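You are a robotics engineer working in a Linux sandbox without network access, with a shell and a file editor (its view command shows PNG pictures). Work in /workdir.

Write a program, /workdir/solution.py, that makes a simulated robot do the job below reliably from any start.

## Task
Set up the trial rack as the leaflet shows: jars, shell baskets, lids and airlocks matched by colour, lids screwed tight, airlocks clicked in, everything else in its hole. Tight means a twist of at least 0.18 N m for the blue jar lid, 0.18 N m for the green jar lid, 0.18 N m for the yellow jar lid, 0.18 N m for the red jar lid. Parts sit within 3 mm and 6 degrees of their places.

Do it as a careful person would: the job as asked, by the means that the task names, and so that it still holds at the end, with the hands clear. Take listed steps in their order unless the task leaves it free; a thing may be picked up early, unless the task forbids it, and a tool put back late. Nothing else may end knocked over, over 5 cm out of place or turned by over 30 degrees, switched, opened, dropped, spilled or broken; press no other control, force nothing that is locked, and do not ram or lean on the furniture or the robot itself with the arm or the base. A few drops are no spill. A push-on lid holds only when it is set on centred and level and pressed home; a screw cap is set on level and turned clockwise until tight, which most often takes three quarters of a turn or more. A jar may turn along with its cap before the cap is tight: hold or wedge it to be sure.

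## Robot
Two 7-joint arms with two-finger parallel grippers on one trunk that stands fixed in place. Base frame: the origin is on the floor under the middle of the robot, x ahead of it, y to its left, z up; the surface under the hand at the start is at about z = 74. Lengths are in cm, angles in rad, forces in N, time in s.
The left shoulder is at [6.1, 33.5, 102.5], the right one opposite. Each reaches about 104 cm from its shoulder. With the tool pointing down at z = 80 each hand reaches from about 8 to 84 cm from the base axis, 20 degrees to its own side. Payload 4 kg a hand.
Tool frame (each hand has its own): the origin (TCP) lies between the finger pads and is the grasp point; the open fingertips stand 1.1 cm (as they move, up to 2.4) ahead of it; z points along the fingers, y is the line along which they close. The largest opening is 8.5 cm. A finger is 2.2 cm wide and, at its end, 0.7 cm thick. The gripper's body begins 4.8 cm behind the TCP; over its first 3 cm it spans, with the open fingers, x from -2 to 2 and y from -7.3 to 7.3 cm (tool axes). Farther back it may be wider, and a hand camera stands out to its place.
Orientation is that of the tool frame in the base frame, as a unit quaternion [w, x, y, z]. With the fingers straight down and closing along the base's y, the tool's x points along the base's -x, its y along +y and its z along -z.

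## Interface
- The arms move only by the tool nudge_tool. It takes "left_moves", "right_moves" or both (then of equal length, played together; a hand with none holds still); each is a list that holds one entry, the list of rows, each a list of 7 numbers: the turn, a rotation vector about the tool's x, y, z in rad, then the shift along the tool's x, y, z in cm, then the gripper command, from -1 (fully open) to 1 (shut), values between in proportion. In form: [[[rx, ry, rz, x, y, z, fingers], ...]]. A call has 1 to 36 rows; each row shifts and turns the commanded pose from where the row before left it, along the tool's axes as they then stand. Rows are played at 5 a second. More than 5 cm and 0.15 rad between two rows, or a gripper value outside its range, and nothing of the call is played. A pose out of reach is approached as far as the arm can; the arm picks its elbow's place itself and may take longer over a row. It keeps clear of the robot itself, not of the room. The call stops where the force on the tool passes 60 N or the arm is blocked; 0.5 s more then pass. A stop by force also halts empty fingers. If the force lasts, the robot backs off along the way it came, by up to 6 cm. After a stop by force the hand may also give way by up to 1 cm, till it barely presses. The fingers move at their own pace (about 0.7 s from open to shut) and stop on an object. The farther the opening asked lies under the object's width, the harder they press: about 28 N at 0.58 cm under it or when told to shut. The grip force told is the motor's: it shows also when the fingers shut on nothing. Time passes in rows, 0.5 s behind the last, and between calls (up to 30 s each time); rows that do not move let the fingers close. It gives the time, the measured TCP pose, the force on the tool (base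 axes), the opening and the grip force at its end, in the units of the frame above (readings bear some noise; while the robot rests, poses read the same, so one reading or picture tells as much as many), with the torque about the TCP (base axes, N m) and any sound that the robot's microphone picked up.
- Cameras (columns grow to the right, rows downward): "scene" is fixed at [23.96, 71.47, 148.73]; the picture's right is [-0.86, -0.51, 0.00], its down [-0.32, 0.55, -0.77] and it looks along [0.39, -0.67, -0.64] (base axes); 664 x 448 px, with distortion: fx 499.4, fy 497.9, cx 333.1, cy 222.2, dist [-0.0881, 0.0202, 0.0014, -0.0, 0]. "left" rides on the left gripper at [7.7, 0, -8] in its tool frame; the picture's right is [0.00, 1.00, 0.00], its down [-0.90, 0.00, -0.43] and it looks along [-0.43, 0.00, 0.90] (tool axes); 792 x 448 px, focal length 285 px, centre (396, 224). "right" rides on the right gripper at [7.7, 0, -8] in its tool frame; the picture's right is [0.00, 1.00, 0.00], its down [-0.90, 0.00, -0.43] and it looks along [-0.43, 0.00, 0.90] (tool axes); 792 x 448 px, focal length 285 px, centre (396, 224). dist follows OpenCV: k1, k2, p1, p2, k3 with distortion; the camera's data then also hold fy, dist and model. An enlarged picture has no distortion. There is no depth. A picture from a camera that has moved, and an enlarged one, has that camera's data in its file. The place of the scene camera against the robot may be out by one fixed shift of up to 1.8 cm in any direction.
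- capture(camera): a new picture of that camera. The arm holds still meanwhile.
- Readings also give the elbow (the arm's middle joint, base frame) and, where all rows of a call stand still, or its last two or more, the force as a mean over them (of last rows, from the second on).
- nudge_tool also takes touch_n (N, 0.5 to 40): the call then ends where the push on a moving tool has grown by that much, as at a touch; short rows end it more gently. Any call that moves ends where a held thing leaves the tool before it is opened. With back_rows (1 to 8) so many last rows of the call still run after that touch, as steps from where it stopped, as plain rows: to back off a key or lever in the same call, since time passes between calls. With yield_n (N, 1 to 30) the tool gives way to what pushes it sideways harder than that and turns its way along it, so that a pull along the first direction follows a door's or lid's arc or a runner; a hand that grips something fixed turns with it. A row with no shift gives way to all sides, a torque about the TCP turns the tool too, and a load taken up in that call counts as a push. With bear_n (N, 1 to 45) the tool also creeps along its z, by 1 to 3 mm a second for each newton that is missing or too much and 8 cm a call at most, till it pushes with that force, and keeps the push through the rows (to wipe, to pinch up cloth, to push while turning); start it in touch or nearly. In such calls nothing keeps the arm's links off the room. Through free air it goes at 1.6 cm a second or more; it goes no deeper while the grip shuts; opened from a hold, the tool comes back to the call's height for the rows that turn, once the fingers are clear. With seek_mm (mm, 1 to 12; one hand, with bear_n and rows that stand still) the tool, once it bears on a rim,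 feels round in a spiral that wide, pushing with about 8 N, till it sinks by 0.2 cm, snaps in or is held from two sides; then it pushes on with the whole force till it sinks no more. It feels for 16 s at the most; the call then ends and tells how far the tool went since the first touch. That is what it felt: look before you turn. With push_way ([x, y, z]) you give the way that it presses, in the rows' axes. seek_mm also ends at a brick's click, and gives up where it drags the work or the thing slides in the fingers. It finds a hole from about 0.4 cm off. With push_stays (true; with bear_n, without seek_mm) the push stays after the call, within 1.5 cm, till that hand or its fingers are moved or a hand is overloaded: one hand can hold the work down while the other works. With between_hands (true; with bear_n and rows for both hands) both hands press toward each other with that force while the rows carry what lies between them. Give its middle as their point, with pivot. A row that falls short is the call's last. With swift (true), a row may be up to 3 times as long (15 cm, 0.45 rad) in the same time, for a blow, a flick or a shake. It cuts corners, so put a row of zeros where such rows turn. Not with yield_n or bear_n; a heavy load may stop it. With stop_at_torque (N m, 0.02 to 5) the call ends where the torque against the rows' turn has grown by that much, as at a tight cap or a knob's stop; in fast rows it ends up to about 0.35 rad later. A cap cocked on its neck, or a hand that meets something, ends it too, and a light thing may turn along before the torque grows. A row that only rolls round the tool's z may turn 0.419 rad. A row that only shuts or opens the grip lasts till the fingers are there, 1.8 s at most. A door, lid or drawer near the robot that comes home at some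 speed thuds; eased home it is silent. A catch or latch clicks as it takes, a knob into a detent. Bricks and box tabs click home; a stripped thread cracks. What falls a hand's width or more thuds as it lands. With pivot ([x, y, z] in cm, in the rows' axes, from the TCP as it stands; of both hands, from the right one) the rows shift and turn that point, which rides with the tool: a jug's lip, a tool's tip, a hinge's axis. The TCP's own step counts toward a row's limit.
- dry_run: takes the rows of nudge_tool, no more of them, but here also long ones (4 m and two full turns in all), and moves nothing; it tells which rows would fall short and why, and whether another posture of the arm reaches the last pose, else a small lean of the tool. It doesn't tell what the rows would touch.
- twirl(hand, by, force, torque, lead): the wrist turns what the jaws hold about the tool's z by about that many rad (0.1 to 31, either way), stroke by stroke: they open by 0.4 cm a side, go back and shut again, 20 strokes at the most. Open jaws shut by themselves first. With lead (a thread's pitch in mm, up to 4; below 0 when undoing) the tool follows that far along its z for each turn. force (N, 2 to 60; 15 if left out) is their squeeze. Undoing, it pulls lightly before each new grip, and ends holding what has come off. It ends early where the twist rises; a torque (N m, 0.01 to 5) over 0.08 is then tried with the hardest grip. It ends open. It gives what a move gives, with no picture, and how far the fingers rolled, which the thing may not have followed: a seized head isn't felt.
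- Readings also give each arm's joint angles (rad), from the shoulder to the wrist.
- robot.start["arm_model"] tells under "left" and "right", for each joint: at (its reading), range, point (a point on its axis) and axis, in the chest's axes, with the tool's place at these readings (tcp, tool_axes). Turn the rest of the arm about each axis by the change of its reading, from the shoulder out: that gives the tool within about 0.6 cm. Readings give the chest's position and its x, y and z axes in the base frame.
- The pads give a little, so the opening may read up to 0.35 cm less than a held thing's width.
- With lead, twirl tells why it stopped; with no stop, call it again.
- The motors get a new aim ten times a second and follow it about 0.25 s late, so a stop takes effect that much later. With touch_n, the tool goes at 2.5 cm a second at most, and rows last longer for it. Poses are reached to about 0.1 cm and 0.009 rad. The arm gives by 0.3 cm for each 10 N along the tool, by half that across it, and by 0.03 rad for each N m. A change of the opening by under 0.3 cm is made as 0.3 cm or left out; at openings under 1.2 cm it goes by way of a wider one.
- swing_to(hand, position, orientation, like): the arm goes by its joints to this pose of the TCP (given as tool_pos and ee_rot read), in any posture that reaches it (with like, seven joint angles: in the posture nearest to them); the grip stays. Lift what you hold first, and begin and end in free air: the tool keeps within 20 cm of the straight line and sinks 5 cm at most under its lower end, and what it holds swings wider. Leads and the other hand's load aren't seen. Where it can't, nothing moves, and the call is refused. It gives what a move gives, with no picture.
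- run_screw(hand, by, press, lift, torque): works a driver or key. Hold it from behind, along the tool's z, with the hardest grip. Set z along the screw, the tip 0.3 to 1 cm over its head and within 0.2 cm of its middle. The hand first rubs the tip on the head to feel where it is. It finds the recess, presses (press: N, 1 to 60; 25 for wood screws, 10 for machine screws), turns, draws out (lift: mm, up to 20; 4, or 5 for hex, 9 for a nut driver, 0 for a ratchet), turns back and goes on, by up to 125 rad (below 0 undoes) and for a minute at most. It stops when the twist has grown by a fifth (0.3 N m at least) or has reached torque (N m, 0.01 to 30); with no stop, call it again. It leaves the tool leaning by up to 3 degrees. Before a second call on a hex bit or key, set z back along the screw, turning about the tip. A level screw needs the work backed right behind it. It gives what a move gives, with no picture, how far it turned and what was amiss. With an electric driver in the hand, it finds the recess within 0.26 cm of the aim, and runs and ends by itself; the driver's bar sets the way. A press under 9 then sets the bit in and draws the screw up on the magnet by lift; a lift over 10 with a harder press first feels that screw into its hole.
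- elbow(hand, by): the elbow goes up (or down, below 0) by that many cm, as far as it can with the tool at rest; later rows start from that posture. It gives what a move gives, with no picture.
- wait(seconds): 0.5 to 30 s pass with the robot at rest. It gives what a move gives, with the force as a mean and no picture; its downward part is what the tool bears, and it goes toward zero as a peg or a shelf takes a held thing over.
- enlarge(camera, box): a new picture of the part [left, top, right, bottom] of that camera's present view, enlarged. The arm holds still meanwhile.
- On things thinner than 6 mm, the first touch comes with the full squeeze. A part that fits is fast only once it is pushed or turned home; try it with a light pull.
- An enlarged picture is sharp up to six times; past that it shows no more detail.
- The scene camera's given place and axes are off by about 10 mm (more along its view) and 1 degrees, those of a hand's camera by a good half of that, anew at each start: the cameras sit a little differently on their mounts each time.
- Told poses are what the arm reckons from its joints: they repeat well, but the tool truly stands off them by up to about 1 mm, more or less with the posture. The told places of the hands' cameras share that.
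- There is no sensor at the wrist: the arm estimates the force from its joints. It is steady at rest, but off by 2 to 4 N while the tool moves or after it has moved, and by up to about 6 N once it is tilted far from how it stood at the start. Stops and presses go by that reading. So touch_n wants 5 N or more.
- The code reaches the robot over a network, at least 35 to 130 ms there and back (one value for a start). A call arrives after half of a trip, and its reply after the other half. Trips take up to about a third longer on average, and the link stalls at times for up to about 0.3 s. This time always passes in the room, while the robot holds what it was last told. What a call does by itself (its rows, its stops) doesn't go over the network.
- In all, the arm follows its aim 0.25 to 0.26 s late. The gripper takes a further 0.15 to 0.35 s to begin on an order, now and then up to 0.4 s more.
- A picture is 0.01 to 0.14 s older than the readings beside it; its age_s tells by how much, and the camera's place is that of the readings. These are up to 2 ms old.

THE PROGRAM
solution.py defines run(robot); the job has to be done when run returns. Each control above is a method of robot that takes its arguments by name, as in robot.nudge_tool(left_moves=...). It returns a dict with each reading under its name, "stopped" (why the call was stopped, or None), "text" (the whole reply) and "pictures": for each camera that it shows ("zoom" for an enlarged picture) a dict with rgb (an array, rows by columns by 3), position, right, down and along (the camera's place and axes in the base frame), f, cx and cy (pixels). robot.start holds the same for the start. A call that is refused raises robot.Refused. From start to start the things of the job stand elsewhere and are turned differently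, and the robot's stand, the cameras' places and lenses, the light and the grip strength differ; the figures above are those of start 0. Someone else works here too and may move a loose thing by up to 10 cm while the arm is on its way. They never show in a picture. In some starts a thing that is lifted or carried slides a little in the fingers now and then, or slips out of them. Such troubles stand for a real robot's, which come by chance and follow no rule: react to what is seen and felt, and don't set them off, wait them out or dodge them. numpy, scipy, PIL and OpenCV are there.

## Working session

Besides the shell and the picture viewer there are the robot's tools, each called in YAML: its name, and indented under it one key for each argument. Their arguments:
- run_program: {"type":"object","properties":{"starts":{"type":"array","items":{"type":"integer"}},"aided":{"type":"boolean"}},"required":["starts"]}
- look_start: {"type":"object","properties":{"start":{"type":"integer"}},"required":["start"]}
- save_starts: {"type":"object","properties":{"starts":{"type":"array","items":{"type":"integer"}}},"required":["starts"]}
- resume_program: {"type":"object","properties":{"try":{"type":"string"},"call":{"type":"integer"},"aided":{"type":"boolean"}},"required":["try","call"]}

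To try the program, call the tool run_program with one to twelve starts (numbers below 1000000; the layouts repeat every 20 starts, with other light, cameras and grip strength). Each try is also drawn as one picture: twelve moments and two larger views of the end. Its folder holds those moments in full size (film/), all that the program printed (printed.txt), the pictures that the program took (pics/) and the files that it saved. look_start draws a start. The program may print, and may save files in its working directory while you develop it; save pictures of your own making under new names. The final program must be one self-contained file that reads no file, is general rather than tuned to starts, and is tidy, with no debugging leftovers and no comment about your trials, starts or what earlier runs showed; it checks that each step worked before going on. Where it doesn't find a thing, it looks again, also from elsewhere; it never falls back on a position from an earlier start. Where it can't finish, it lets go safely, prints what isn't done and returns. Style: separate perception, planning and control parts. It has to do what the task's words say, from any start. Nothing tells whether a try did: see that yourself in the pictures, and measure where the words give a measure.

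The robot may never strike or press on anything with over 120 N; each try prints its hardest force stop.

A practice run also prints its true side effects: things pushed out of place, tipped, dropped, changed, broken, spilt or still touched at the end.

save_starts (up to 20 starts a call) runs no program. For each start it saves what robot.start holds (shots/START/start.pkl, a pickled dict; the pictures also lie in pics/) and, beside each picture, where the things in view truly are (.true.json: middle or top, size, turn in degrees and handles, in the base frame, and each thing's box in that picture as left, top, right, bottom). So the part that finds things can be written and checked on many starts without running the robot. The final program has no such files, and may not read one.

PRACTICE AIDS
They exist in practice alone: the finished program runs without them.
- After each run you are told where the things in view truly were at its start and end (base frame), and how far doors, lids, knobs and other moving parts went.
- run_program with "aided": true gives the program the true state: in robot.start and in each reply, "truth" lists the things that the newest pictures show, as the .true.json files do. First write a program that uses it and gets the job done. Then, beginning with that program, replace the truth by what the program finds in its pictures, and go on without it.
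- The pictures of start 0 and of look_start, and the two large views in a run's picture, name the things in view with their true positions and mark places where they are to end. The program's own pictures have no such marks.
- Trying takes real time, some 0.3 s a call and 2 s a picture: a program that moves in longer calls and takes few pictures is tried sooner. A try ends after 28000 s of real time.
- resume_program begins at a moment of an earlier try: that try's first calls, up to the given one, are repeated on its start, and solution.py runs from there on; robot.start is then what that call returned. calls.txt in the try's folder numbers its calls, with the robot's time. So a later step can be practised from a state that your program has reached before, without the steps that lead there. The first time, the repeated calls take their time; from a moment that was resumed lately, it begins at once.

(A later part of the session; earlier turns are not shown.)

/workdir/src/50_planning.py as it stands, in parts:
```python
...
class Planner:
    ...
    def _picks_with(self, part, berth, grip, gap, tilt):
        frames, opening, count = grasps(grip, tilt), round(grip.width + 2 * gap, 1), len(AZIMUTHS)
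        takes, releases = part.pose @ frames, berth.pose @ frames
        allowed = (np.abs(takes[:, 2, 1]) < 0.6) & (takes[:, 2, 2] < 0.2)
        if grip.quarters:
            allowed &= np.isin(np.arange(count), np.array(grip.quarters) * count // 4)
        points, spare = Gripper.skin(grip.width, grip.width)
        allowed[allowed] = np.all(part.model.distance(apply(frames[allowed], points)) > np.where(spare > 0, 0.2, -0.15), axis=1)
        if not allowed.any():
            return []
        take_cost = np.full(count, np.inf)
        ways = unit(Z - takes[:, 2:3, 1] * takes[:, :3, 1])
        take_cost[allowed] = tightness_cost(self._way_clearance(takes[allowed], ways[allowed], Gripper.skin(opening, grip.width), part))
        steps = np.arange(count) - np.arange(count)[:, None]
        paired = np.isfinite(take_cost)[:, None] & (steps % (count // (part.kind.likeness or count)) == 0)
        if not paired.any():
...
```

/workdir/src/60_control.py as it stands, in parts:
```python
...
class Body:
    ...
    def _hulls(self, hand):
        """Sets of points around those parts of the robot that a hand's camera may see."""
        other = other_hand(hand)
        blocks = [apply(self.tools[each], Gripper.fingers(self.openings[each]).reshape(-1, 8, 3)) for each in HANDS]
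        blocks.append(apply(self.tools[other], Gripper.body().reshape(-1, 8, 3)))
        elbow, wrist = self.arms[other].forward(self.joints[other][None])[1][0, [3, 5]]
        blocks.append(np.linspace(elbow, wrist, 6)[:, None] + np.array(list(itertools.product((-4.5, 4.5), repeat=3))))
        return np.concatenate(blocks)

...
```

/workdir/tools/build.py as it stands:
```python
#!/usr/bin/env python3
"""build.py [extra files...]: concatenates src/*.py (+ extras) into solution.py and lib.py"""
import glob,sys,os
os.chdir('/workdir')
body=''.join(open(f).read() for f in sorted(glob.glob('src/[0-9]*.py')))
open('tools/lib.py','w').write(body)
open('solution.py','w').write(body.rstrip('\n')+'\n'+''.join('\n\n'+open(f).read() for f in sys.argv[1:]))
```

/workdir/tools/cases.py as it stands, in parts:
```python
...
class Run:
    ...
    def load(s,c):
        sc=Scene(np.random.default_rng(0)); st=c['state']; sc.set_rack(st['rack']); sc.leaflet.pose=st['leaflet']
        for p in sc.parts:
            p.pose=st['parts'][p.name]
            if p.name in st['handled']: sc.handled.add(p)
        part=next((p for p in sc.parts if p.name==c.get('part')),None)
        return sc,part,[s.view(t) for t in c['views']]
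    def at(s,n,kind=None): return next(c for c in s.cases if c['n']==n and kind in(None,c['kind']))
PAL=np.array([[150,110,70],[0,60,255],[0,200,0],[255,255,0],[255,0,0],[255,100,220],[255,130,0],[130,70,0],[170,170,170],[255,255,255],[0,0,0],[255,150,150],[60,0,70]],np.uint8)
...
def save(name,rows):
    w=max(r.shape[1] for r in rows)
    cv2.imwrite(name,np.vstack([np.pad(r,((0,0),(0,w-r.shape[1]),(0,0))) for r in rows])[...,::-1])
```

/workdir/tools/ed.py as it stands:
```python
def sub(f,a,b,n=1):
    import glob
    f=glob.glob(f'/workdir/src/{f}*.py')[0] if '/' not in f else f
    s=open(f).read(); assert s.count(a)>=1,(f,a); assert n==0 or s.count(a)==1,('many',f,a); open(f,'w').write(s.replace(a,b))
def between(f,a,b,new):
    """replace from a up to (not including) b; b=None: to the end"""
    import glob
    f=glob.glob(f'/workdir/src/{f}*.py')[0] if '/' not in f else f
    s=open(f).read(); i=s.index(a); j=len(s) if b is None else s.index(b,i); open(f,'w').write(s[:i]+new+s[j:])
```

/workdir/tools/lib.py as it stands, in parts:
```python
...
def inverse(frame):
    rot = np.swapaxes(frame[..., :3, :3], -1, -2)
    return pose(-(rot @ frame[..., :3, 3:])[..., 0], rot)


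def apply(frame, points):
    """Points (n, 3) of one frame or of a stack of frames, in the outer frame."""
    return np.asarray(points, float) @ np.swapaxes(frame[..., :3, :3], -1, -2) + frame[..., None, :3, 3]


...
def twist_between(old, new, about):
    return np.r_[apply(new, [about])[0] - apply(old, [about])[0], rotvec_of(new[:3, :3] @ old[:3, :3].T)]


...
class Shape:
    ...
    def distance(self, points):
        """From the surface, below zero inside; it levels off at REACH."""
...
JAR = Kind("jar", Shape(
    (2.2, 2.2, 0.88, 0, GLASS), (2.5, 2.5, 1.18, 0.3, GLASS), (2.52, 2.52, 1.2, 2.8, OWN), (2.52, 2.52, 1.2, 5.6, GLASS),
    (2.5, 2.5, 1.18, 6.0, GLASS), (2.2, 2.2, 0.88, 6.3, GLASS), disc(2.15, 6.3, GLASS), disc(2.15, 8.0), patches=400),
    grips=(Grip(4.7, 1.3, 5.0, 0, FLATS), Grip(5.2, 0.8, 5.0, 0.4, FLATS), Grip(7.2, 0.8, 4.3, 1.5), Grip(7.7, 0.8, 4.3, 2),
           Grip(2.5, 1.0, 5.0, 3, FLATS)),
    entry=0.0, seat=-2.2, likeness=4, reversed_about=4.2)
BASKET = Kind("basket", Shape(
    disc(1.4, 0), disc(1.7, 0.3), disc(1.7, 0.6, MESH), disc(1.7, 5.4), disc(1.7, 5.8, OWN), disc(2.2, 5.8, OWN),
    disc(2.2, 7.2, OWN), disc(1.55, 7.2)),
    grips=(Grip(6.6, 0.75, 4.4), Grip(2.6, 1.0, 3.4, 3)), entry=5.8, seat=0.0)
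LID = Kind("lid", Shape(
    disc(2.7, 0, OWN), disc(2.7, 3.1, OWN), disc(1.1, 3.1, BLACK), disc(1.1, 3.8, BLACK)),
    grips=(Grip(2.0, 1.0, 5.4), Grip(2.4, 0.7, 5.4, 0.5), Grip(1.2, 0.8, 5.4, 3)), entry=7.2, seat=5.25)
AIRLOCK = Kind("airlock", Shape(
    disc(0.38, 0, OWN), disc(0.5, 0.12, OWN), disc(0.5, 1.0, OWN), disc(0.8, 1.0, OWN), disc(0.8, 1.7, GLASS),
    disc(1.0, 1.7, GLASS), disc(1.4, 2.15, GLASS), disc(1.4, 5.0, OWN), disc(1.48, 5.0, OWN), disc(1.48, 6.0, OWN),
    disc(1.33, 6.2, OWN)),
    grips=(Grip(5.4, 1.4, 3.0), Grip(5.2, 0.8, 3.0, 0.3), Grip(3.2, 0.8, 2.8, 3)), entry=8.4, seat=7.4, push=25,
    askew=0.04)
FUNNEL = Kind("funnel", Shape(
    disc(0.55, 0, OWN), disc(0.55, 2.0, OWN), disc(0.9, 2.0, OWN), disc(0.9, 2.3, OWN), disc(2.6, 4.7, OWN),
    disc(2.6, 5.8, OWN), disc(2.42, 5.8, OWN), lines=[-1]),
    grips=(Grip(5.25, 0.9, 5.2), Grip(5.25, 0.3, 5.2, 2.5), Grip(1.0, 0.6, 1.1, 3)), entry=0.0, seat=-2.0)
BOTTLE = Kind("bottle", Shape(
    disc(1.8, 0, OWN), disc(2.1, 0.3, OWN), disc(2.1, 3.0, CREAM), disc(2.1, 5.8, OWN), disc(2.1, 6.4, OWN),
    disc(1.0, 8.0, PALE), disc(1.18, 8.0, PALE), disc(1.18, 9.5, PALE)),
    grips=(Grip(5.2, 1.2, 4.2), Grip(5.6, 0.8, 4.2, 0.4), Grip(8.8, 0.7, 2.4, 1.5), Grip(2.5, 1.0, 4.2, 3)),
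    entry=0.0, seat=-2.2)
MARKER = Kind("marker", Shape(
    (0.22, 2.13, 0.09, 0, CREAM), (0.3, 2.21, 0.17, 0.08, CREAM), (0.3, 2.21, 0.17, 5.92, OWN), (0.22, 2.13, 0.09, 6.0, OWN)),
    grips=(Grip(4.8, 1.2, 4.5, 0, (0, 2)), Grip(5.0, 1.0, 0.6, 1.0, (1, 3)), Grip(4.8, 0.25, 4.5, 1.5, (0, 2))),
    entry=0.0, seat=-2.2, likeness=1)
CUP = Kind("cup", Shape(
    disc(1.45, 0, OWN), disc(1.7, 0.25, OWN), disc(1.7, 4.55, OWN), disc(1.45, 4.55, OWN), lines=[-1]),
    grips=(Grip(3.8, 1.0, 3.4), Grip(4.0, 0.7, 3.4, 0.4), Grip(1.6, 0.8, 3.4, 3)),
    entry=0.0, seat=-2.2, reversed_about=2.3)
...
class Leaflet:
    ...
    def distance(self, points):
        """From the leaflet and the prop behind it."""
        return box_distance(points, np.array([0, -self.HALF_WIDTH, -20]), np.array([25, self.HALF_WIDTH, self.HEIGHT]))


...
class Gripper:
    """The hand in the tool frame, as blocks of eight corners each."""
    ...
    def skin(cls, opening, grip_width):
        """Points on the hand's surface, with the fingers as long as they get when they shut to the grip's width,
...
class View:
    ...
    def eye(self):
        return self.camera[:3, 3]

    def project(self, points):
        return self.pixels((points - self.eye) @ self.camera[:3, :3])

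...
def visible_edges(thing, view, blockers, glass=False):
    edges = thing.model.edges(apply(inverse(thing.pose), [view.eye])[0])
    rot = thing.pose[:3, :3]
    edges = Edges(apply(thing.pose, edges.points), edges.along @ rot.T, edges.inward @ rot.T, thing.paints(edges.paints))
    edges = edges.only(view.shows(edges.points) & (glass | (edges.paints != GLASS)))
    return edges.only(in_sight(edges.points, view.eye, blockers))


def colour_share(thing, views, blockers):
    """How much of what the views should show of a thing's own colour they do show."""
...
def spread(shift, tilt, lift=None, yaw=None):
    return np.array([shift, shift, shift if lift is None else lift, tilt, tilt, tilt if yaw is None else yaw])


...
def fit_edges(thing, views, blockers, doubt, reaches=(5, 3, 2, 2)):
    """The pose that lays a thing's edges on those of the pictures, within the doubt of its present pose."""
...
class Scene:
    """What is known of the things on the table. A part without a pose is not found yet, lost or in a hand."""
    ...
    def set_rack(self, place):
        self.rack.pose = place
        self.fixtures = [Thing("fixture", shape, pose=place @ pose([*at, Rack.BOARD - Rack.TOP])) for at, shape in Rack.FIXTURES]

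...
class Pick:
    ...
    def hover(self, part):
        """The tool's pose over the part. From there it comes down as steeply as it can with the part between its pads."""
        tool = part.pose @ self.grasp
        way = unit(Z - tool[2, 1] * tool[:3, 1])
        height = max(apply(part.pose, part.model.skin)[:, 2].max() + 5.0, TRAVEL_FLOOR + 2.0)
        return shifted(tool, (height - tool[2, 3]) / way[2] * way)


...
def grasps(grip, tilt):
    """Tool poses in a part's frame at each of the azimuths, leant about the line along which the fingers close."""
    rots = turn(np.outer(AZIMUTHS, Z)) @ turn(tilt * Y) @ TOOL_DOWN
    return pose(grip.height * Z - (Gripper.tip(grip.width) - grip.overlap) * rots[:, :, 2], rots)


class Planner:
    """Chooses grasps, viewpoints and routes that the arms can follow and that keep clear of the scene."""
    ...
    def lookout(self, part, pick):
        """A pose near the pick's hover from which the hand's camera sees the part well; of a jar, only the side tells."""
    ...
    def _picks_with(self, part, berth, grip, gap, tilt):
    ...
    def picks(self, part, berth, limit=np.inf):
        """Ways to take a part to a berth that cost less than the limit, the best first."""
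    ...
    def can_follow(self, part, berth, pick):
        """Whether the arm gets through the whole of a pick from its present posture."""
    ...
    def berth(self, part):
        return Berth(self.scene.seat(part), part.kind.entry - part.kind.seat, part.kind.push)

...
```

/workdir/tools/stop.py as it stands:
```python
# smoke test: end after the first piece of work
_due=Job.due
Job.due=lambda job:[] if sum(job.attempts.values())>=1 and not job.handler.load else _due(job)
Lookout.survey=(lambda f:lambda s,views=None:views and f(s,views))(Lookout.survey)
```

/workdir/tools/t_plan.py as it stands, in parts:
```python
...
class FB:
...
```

run_program:
  starts: [74]
  aided: true

```text
start 74: the program ran to its end; ended at 118 s after 43 calls; force stops 0; side effects: none; picture: runs/019_start74/film.png
truly, at the start (base frame, cm): blue trial jar middle [63.2, -22.1, 78.9], turned 19.0 degrees; blue shell basket middle [49.9, 39.3, 78.5], turned -5.0 degrees; green trial jar middle [63.0, 23.0, 78.9], turned -90.0 degrees; green shell basket middle [55.0, -31.0, 78.5], turned -90.0 degrees; yellow trial jar middle [63.0, 31.0, 78.9], turned -90.0 degrees; yellow shell basket middle [49.6, -23.7, 78.5], turned -68.0 degrees; red trial jar middle [65.8, -32.6, 78.9], turned 155.0 degrees; red shell basket middle [49.7, 30.5, 78.5], turned 145.0 degrees; small vinegar bottle middle [40.3, -19.7, 79.6], turned 117.0 degrees; small pink funnel middle [37.3, -4.3, 77.8], turned 89.0 degrees; dosing cup middle [37.5, 4.4, 77.2], turned 135.0 degrees; batch marker middle [44.0, 4.0, 77.9], turned -90.0 degrees; blue jar lid middle [40.5, 32.8, 76.8], turned -136.0 degrees; blue airlock middle [67.6, -52.4, 75.4], turned -173.0 degrees; green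 jar lid middle [35.8, -29.0, 76.6], turned -95.0 degrees; green airlock middle [67.6, 42.6, 78.0], turned -99.0 degrees
truly, at the end (base frame, cm): blue trial jar middle [63.2, -22.1, 78.9], turned 19.0 degrees; blue shell basket middle [49.9, 39.3, 78.5], turned -5.0 degrees; green trial jar middle [63.0, 23.0, 78.9], turned -90.0 degrees; yellow trial jar middle [63.0, 31.0, 78.9], turned -90.0 degrees; yellow shell basket middle [49.6, -23.7, 78.5], turned -68.0 degrees; red shell basket middle [49.7, 30.5, 78.5], turned 145.0 degrees; small vinegar bottle middle [40.3, -19.7, 79.6], turned 117.0 degrees; small pink funnel middle [37.3, -4.3, 77.8], turned 89.0 degrees; dosing cup middle [37.5, 4.4, 77.2], turned 135.0 degrees; batch marker middle [44.0, 4.0, 77.9], turned -90.0 degrees; blue jar lid middle [40.5, 32.8, 76.8], turned -136.0 degrees; blue airlock middle [67.6, -52.4, 75.4], turned -173.0 degrees; green jar lid middle [35.8, -29.0, 76.6], turned -95.0 degrees; green airlock middle [67.6, 42.6, 78.0], turned -99.0 degrees; yellow jar lid middle [46.0, -31.0, 76.8], turned -90.0 degrees; yellow airlock middle [54.5, 23.0, 78.0], turned -90.0 degrees
Looking again: the green basket is not where it was.
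Not done: blue jar, green jar, yellow jar, red jar, blue basket, green basket, yellow basket, red basket, blue lid, green lid, yellow lid, red lid, blue airlock, green airlock, yellow airlock, red airlock, funnel, bottle, marker, cup.
```

```bash
cd /workdir; cut -c1-230 $(ls -d runs/*_start74 | tail -1)/dev.txt
```

```text
[38 82s] calibrate [58.94 -0.1  77.93] 6 {'left': array([ 0.6 , -0.09,  1.19, -0.72, -0.32,  0.12]), 'right': array([-0.01,  0.34, -2.31,  0.13, -0.11, -0.05])}
[38 82s] update 20s 12 missing [] found ['green lid [ 35.74 -29.12  76.5 ] tilt16.0 yaw103 truth[ 35.8 -29.   76.6] tilt16 yaw-95.0', 'blue airlock [ 67.64 -52.69  75.39] tilt89.8 yaw-64 truth[ 67.6 -52.4  75.4] tilt88 yaw-173.0']
[38 82s] MOVE 0.4s ('blue jar [ 63.19 -22.2   78.94] tilt0.0 yaw-161 truth[ 63.2 -22.1  78.9] tilt0 yaw19.0', 'right', 'cost 0.8 tilt 10', 5.2, 6.6, 'seat')
[40 109s]   LOST ['green basket truth[ 55.  -31.   78.5] tilt0 yaw-90.0', 'yellow basket truth[ 49.6 -23.7  78.5] tilt0 yaw-68.0']
[40 109s]   refit 1 sup 0.88 n44 share 0.68 [-0.1   0.01  0.   -0.    0.02  0.1 ] blue jar [ 63.09 -22.19  78.94] tilt0.0 yaw-161 truth[ 63.2 -22.1  78.9] tilt0 yaw19.0 over inf
[40 109s] MISHAP the green basket is not where it was
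[43 118s] END cpu 25
```

```bash
cd /workdir; cat > /tmp/a.py <<'E'
from cases import *
r=Run('019_start74')
c=r.at(40,'refit'); sc,part,views=r.load(c)
sc0=r.load([c for c in r.cases if c['kind']=='update'][0])[0]
st=pickle.load(open(r.d+'/state_38.pkl','rb'))
ths=[p.at(st['parts'][p.name]) for p in sc.parts if p.name in('green basket','yellow basket','blue jar')]
v=views[0]
im=cv2.resize(v.rgb,None,fx=1.5,fy=1.5); lab=cv2.resize(PAL[v.labels],None,fx=1.5,fy=1.5,interpolation=0)
for th in ths:
    e=visible_edges(th,v,[],glass=True)
    for p in v.project(e.points): cv2.circle(im,tuple(((p+.5)*1.5).round().astype(int).tolist()),1,(0,255,255),-1)
    others=[p.at(st['parts'][p.name]) for p in sc.parts if p.name!=th.name]
    pl,ev=fit_edges(th,[v],others,spread(0.25, 0.01, 0.1, 0.03), (5, 3, 2)); print(th.name,ev.expected,ev.fitting,colour_share(th,[v],others))
save('/workdir/pics/a.png',[im,lab])
for kind in (JAR,BASKET,LID,AIRLOCK,FUNNEL,BOTTLE,MARKER,CUP):
  for grip in kind.grips:
    points,spare=Gripper.skin(grip.width,grip.width); o=[]
    for tilt in np.radians([0,10,20,30,40,50,62,75,90,105,120,135]):
        fr=grasps(grip,tilt)[6*(grip.quarters or [0])[0]]; d=kind.shape.distance(apply(fr,points))
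        o.append('.' if d[spare>0].min()<.2 else 'P' if d[spare==0].min()<-.15 else 'o')
    print(kind.name,grip.height,grip.width,''.join(o))
E
cd tools; ./py /tmp/a.py
```

```text
blue jar 44 42 0.696969696969697
green basket 39 8 0.6190476190476191
yellow basket 15 4 0.2857142857142857
jar 4.7 5.0 ..ooooooo...
jar 5.2 5.0 oooooooooo..
jar 7.2 4.3 oooPPPPPPP..
jar 7.7 4.3 oooooooooo..
jar 2.5 5.0 .......ooo..
basket 6.6 4.4 oooooooooooo
basket 2.6 3.4 ......oooooo
lid 2.0 5.4 oooooooooooo
lid 2.4 5.4 oooooooooooo
lid 1.2 5.4 oooooooooooo
airlock 5.4 3.0 oooooooooooo
airlock 5.2 3.0 oooooooooooo
airlock 3.2 2.8 ....oooooooo
funnel 5.25 5.2 oooooooooooo
funnel 5.25 5.2 oooooooooooo
funnel 1.0 1.1 .......PoPoo
bottle 5.2 4.2 ooooooooooo.
bottle 5.6 4.2 oooooooooooo
bottle 8.8 2.4 oooooooooo..
bottle 2.5 4.2 .....ooooooo
marker 4.8 4.5 oooooooooooo
marker 5.0 0.6 ooooooooo...
marker 4.8 4.5 oooooooooooo
cup 3.8 3.4 oooooooooooo
cup 4.0 3.4 oooooooooooo
cup 1.6 3.4 ...ooooooooo
```

View /workdir/pics/a.png

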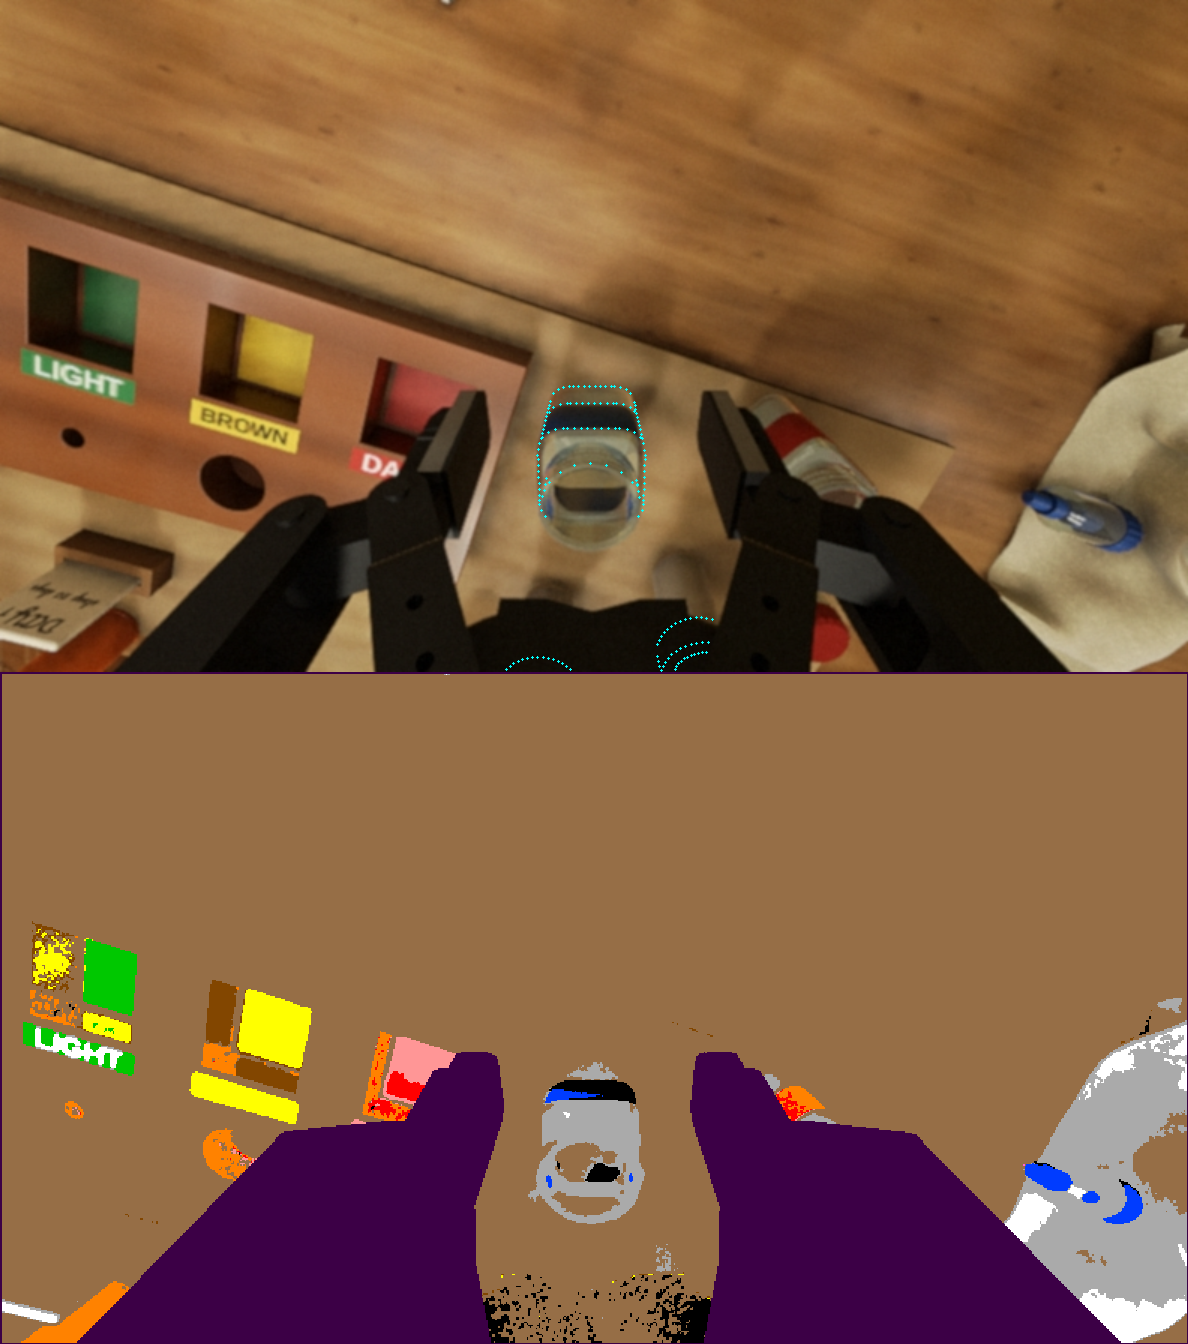

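```bash
cd /workdir; python3 - <<'E'
import sys; sys.path.insert(0,'tools')
from ed import *
sub('60',"""        blocks.append(apply(self.tools[other], Gripper.body().reshape(-1, 8, 3)))
""","""        housing = Gripper.body().reshape(-1, 8, 3)
        blocks += [apply(self.tools[hand], housing[:1]), apply(self.tools[other], housing)]
""")
E
python3 tools/build.py tools/dev.py; cat > /tmp/a.py <<'E'
from cases import *
from t_plan import FB
r=Run('019_start74')
st=pickle.load(open(r.d+'/state_38.pkl','rb'))
sc=Scene(np.random.default_rng(0)); sc.set_rack(st['rack']); sc.leaflet.pose=st['leaflet']
for p in sc.parts: p.pose=st['parts'][p.name]
B=FB(pickle.load(open('/workdir/shots/74/start.pkl','rb'))); PL=Planner(sc,B)
for p in sc.parts[:4]:
  for pick in itertools.islice(PL.picks(p,PL.berth(p)),3):
    lo=PL.lookout(p,pick); hov=pick.hover(p)
    print(p.name,pick.hand,'%.2f'%pick.cost,pick.grip.height,np.degrees(pick.tilt).round(),PL.can_follow(p,PL.berth(p),pick),twist_between(np.eye(4),inverse(hov)@lo,0*X))
E
cd tools; ./py /tmp/a.py
```

```text
blue jar right 0.78 5.2 10.0 True [5.819 0.    1.026 0.    0.    0.   ]
blue jar right 0.89 5.2 10.0 True [ 5.819 -0.     1.026  0.     0.     0.   ]
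blue jar right 0.89 5.2 -10.0 True [ 2.91  -0.    -0.513  0.     0.     0.   ]
green jar left 0.40 5.2 0.0 True [ 3. -0. -0.  0.  0.  0.]
green jar left 0.40 5.2 0.0 True [ 3. -0.  0.  0.  0.  0.]
green jar left 0.40 5.2 0.0 True [ 3.  0. -0.  0.  0.  0.]
yellow jar left 0.44 5.2 0.0 True [ 3. -0. -0.  0.  0.  0.]
yellow jar left 0.44 5.2 0.0 True [ 3. -0.  0.  0.  0.  0.]
yellow jar left 0.44 5.2 0.0 True [ 3.  0. -0.  0.  0.  0.]
red jar right 0.45 5.2 0.0 True [ 3. -0.  0.  0.  0.  0.]
red jar right 0.45 5.2 0.0 True [ 3. -0. -0.  0.  0.  0.]
red jar right 0.45 5.2 0.0 True [ 3.  0. -0.  0.  0.  0.]
```

```bash
cd /workdir; cat >> /tmp/a.py <<'E'
p=sc.parts[0]; grip=JAR.grips[0]
points,spare=Gripper.skin(grip.width,grip.width)
for t in (20,-20,30):
    tilt=np.radians(t); d=JAR.shape.distance(apply(grasps(grip,tilt)[::6],points))
    print(t,d[:,spare>0].min(1),d[:,spare==0].min(1),[(k.hand,round(k.cost,2)) for k in PL._picks_with(p,PL.berth(p),grip,0.8,tilt)])
E
cd tools; ./py /tmp/a.py | tail -3
```

```text
20 [0.2 0.2 0.2 0.2] [0. 0. 0. 0.] []
-20 [0.2 0.2 0.2 0.2] [0. 0. 0. 0.] []
30 [0.25 0.25 0.25 0.25] [0. 0. 0. 0.] [('left', np.float64(1.51)), ('left', np.float64(1.6)), ('left', np.float64(2.02)), ('right', np.float64(0.04)), ('right', np.float64(0.04)), ('right', np.float64(0.13))]
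```

```bash
cd /workdir; sed -i 's/np.where(spare > 0, 0.2, -0.15)/np.where(spare > 0, 0.18, -0.13)/' src/50_planning.py; python3 tools/build.py tools/dev.py tools/stop.py
```

```text
(no output)
```

run_program:
  starts: [74]
  aided: true

```text
start 74: the program ran to its end; ended at 150 s after 57 calls; force stops 0; side effects: none; picture: runs/020_start74/film.png
truly, at the start (base frame, cm): blue trial jar middle [63.2, -22.1, 78.9], turned 19.0 degrees; blue shell basket middle [49.9, 39.3, 78.5], turned -5.0 degrees; green trial jar middle [63.0, 23.0, 78.9], turned -90.0 degrees; green shell basket middle [55.0, -31.0, 78.5], turned -90.0 degrees; yellow trial jar middle [63.0, 31.0, 78.9], turned -90.0 degrees; yellow shell basket middle [49.6, -23.7, 78.5], turned -68.0 degrees; red trial jar middle [65.8, -32.6, 78.9], turned 155.0 degrees; red shell basket middle [49.7, 30.5, 78.5], turned 145.0 degrees; small vinegar bottle middle [40.3, -19.7, 79.6], turned 117.0 degrees; small pink funnel middle [37.3, -4.3, 77.8], turned 89.0 degrees; dosing cup middle [37.5, 4.4, 77.2], turned 135.0 degrees; batch marker middle [44.0, 4.0, 77.9], turned -90.0 degrees; blue jar lid middle [40.5, 32.8, 76.8], turned -136.0 degrees; blue airlock middle [67.6, -52.4, 75.4], turned -173.0 degrees; green jar lid middle [35.8, -29.0, 76.6], turned -95.0 degrees; green airlock middle [67.6, 42.6, 78.0], turned -99.0 degrees
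truly, at the end (base frame, cm): blue trial jar middle [62.0, 12.8, 79.7], turned 1.0 degrees; blue shell basket middle [49.9, 39.3, 78.5], turned -5.0 degrees; green trial jar middle [63.0, 23.0, 78.9], turned -90.0 degrees; yellow trial jar middle [63.0, 31.0, 78.9], turned -90.0 degrees; yellow shell basket middle [49.6, -23.7, 78.5], turned -68.0 degrees; red trial jar middle [65.8, -32.6, 78.9], turned 155.0 degrees; red shell basket middle [49.7, 30.5, 78.5], turned 145.0 degrees; small vinegar bottle middle [40.3, -19.7, 79.6], turned 117.0 degrees; small pink funnel middle [37.3, -4.3, 77.8], turned 89.0 degrees; dosing cup middle [37.5, 4.4, 77.2], turned 135.0 degrees; batch marker middle [44.0, 4.0, 77.9], turned -90.0 degrees; blue jar lid middle [40.5, 32.8, 76.8], turned -136.0 degrees; blue airlock middle [67.6, -52.4, 75.4], turned -173.0 degrees; green jar lid middle [35.8, -29.0, 76.6], turned -95.0 degrees; green airlock middle [67.6, 42.6, 78.0], turned -99.0 degrees; yellow jar lid middle [46.0, -31.0, 76.8], turned -90.0 degrees
Not done: green jar, yellow jar, red jar, blue basket, green basket, yellow basket, red basket, blue lid, green lid, yellow lid, red lid, blue airlock, green airlock, yellow airlock, red airlock, funnel, bottle, marker, cup.
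```

```bash
cd /workdir; cut -c1-230 $(ls -d runs/*_start74 | tail -1)/dev.txt | tail -n +3; python3 tools/build.py tools/dev.py
```

```text
[38 82s] MOVE 0.3s ('blue jar [ 63.18 -22.21  78.95] tilt0.0 yaw-161 truth[ 63.2 -22.1  78.9] tilt0 yaw19.0', 'right', 'cost 0.6 tilt 20', 4.7, 6.6, 'seat')
[40 110s]   refit 1 sup 0.85 n42 share 0.64 [-0.05  0.04  0.01  0.    0.01 -0.11] blue jar [ 63.14 -22.17  78.95] tilt0.0 yaw-161 truth[ 63.2 -22.1  78.9] tilt0 yaw19.0 over inf
[43 118s]   took 4.99
[47 126s]   anchor right [-0.02 -0.01 -0.07  0.08 -0.   -0.02]
[47 126s]   anchor left [-0.01  0.06 -0.09  0.04 -0.07  0.01]
[47 126s]   held 2 sup 0.91 in tool [ 0.11  0.01 -0.1  -0.3  -0.6   0.34] blue jar [62.05 12.48 84.19] tilt0.6 yaw180 truth[62.1 12.6 84.2] tilt0 yaw0.0
[49 132s]   call nudge_tool right {'touch_n': 6.0} [61.61, 12.75, 81.08] F [-0.2, -0.3, 1.0] T [-0.18, -0.01, 0.03] o 4.99 ['touch']
[49 132s]   touch gap -0.01
[53 135s]   anchor right [-0.   -0.04 -0.1   0.06  0.01 -0.03]
[53 135s]   anchor left [-0.    0.07 -0.08  0.03 -0.06  0.01]
[53 135s]   refit 2 sup 0.92 n67 share 0.97 [ 0.1  -0.08 -0.07  0.24  0.18  0.23] blue jar [62.02 12.57 79.67] tilt0.3 yaw-180 truth[62.  12.8 79.7] tilt0 yaw1.0 over -0.06
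[57 150s] END cpu 27
```

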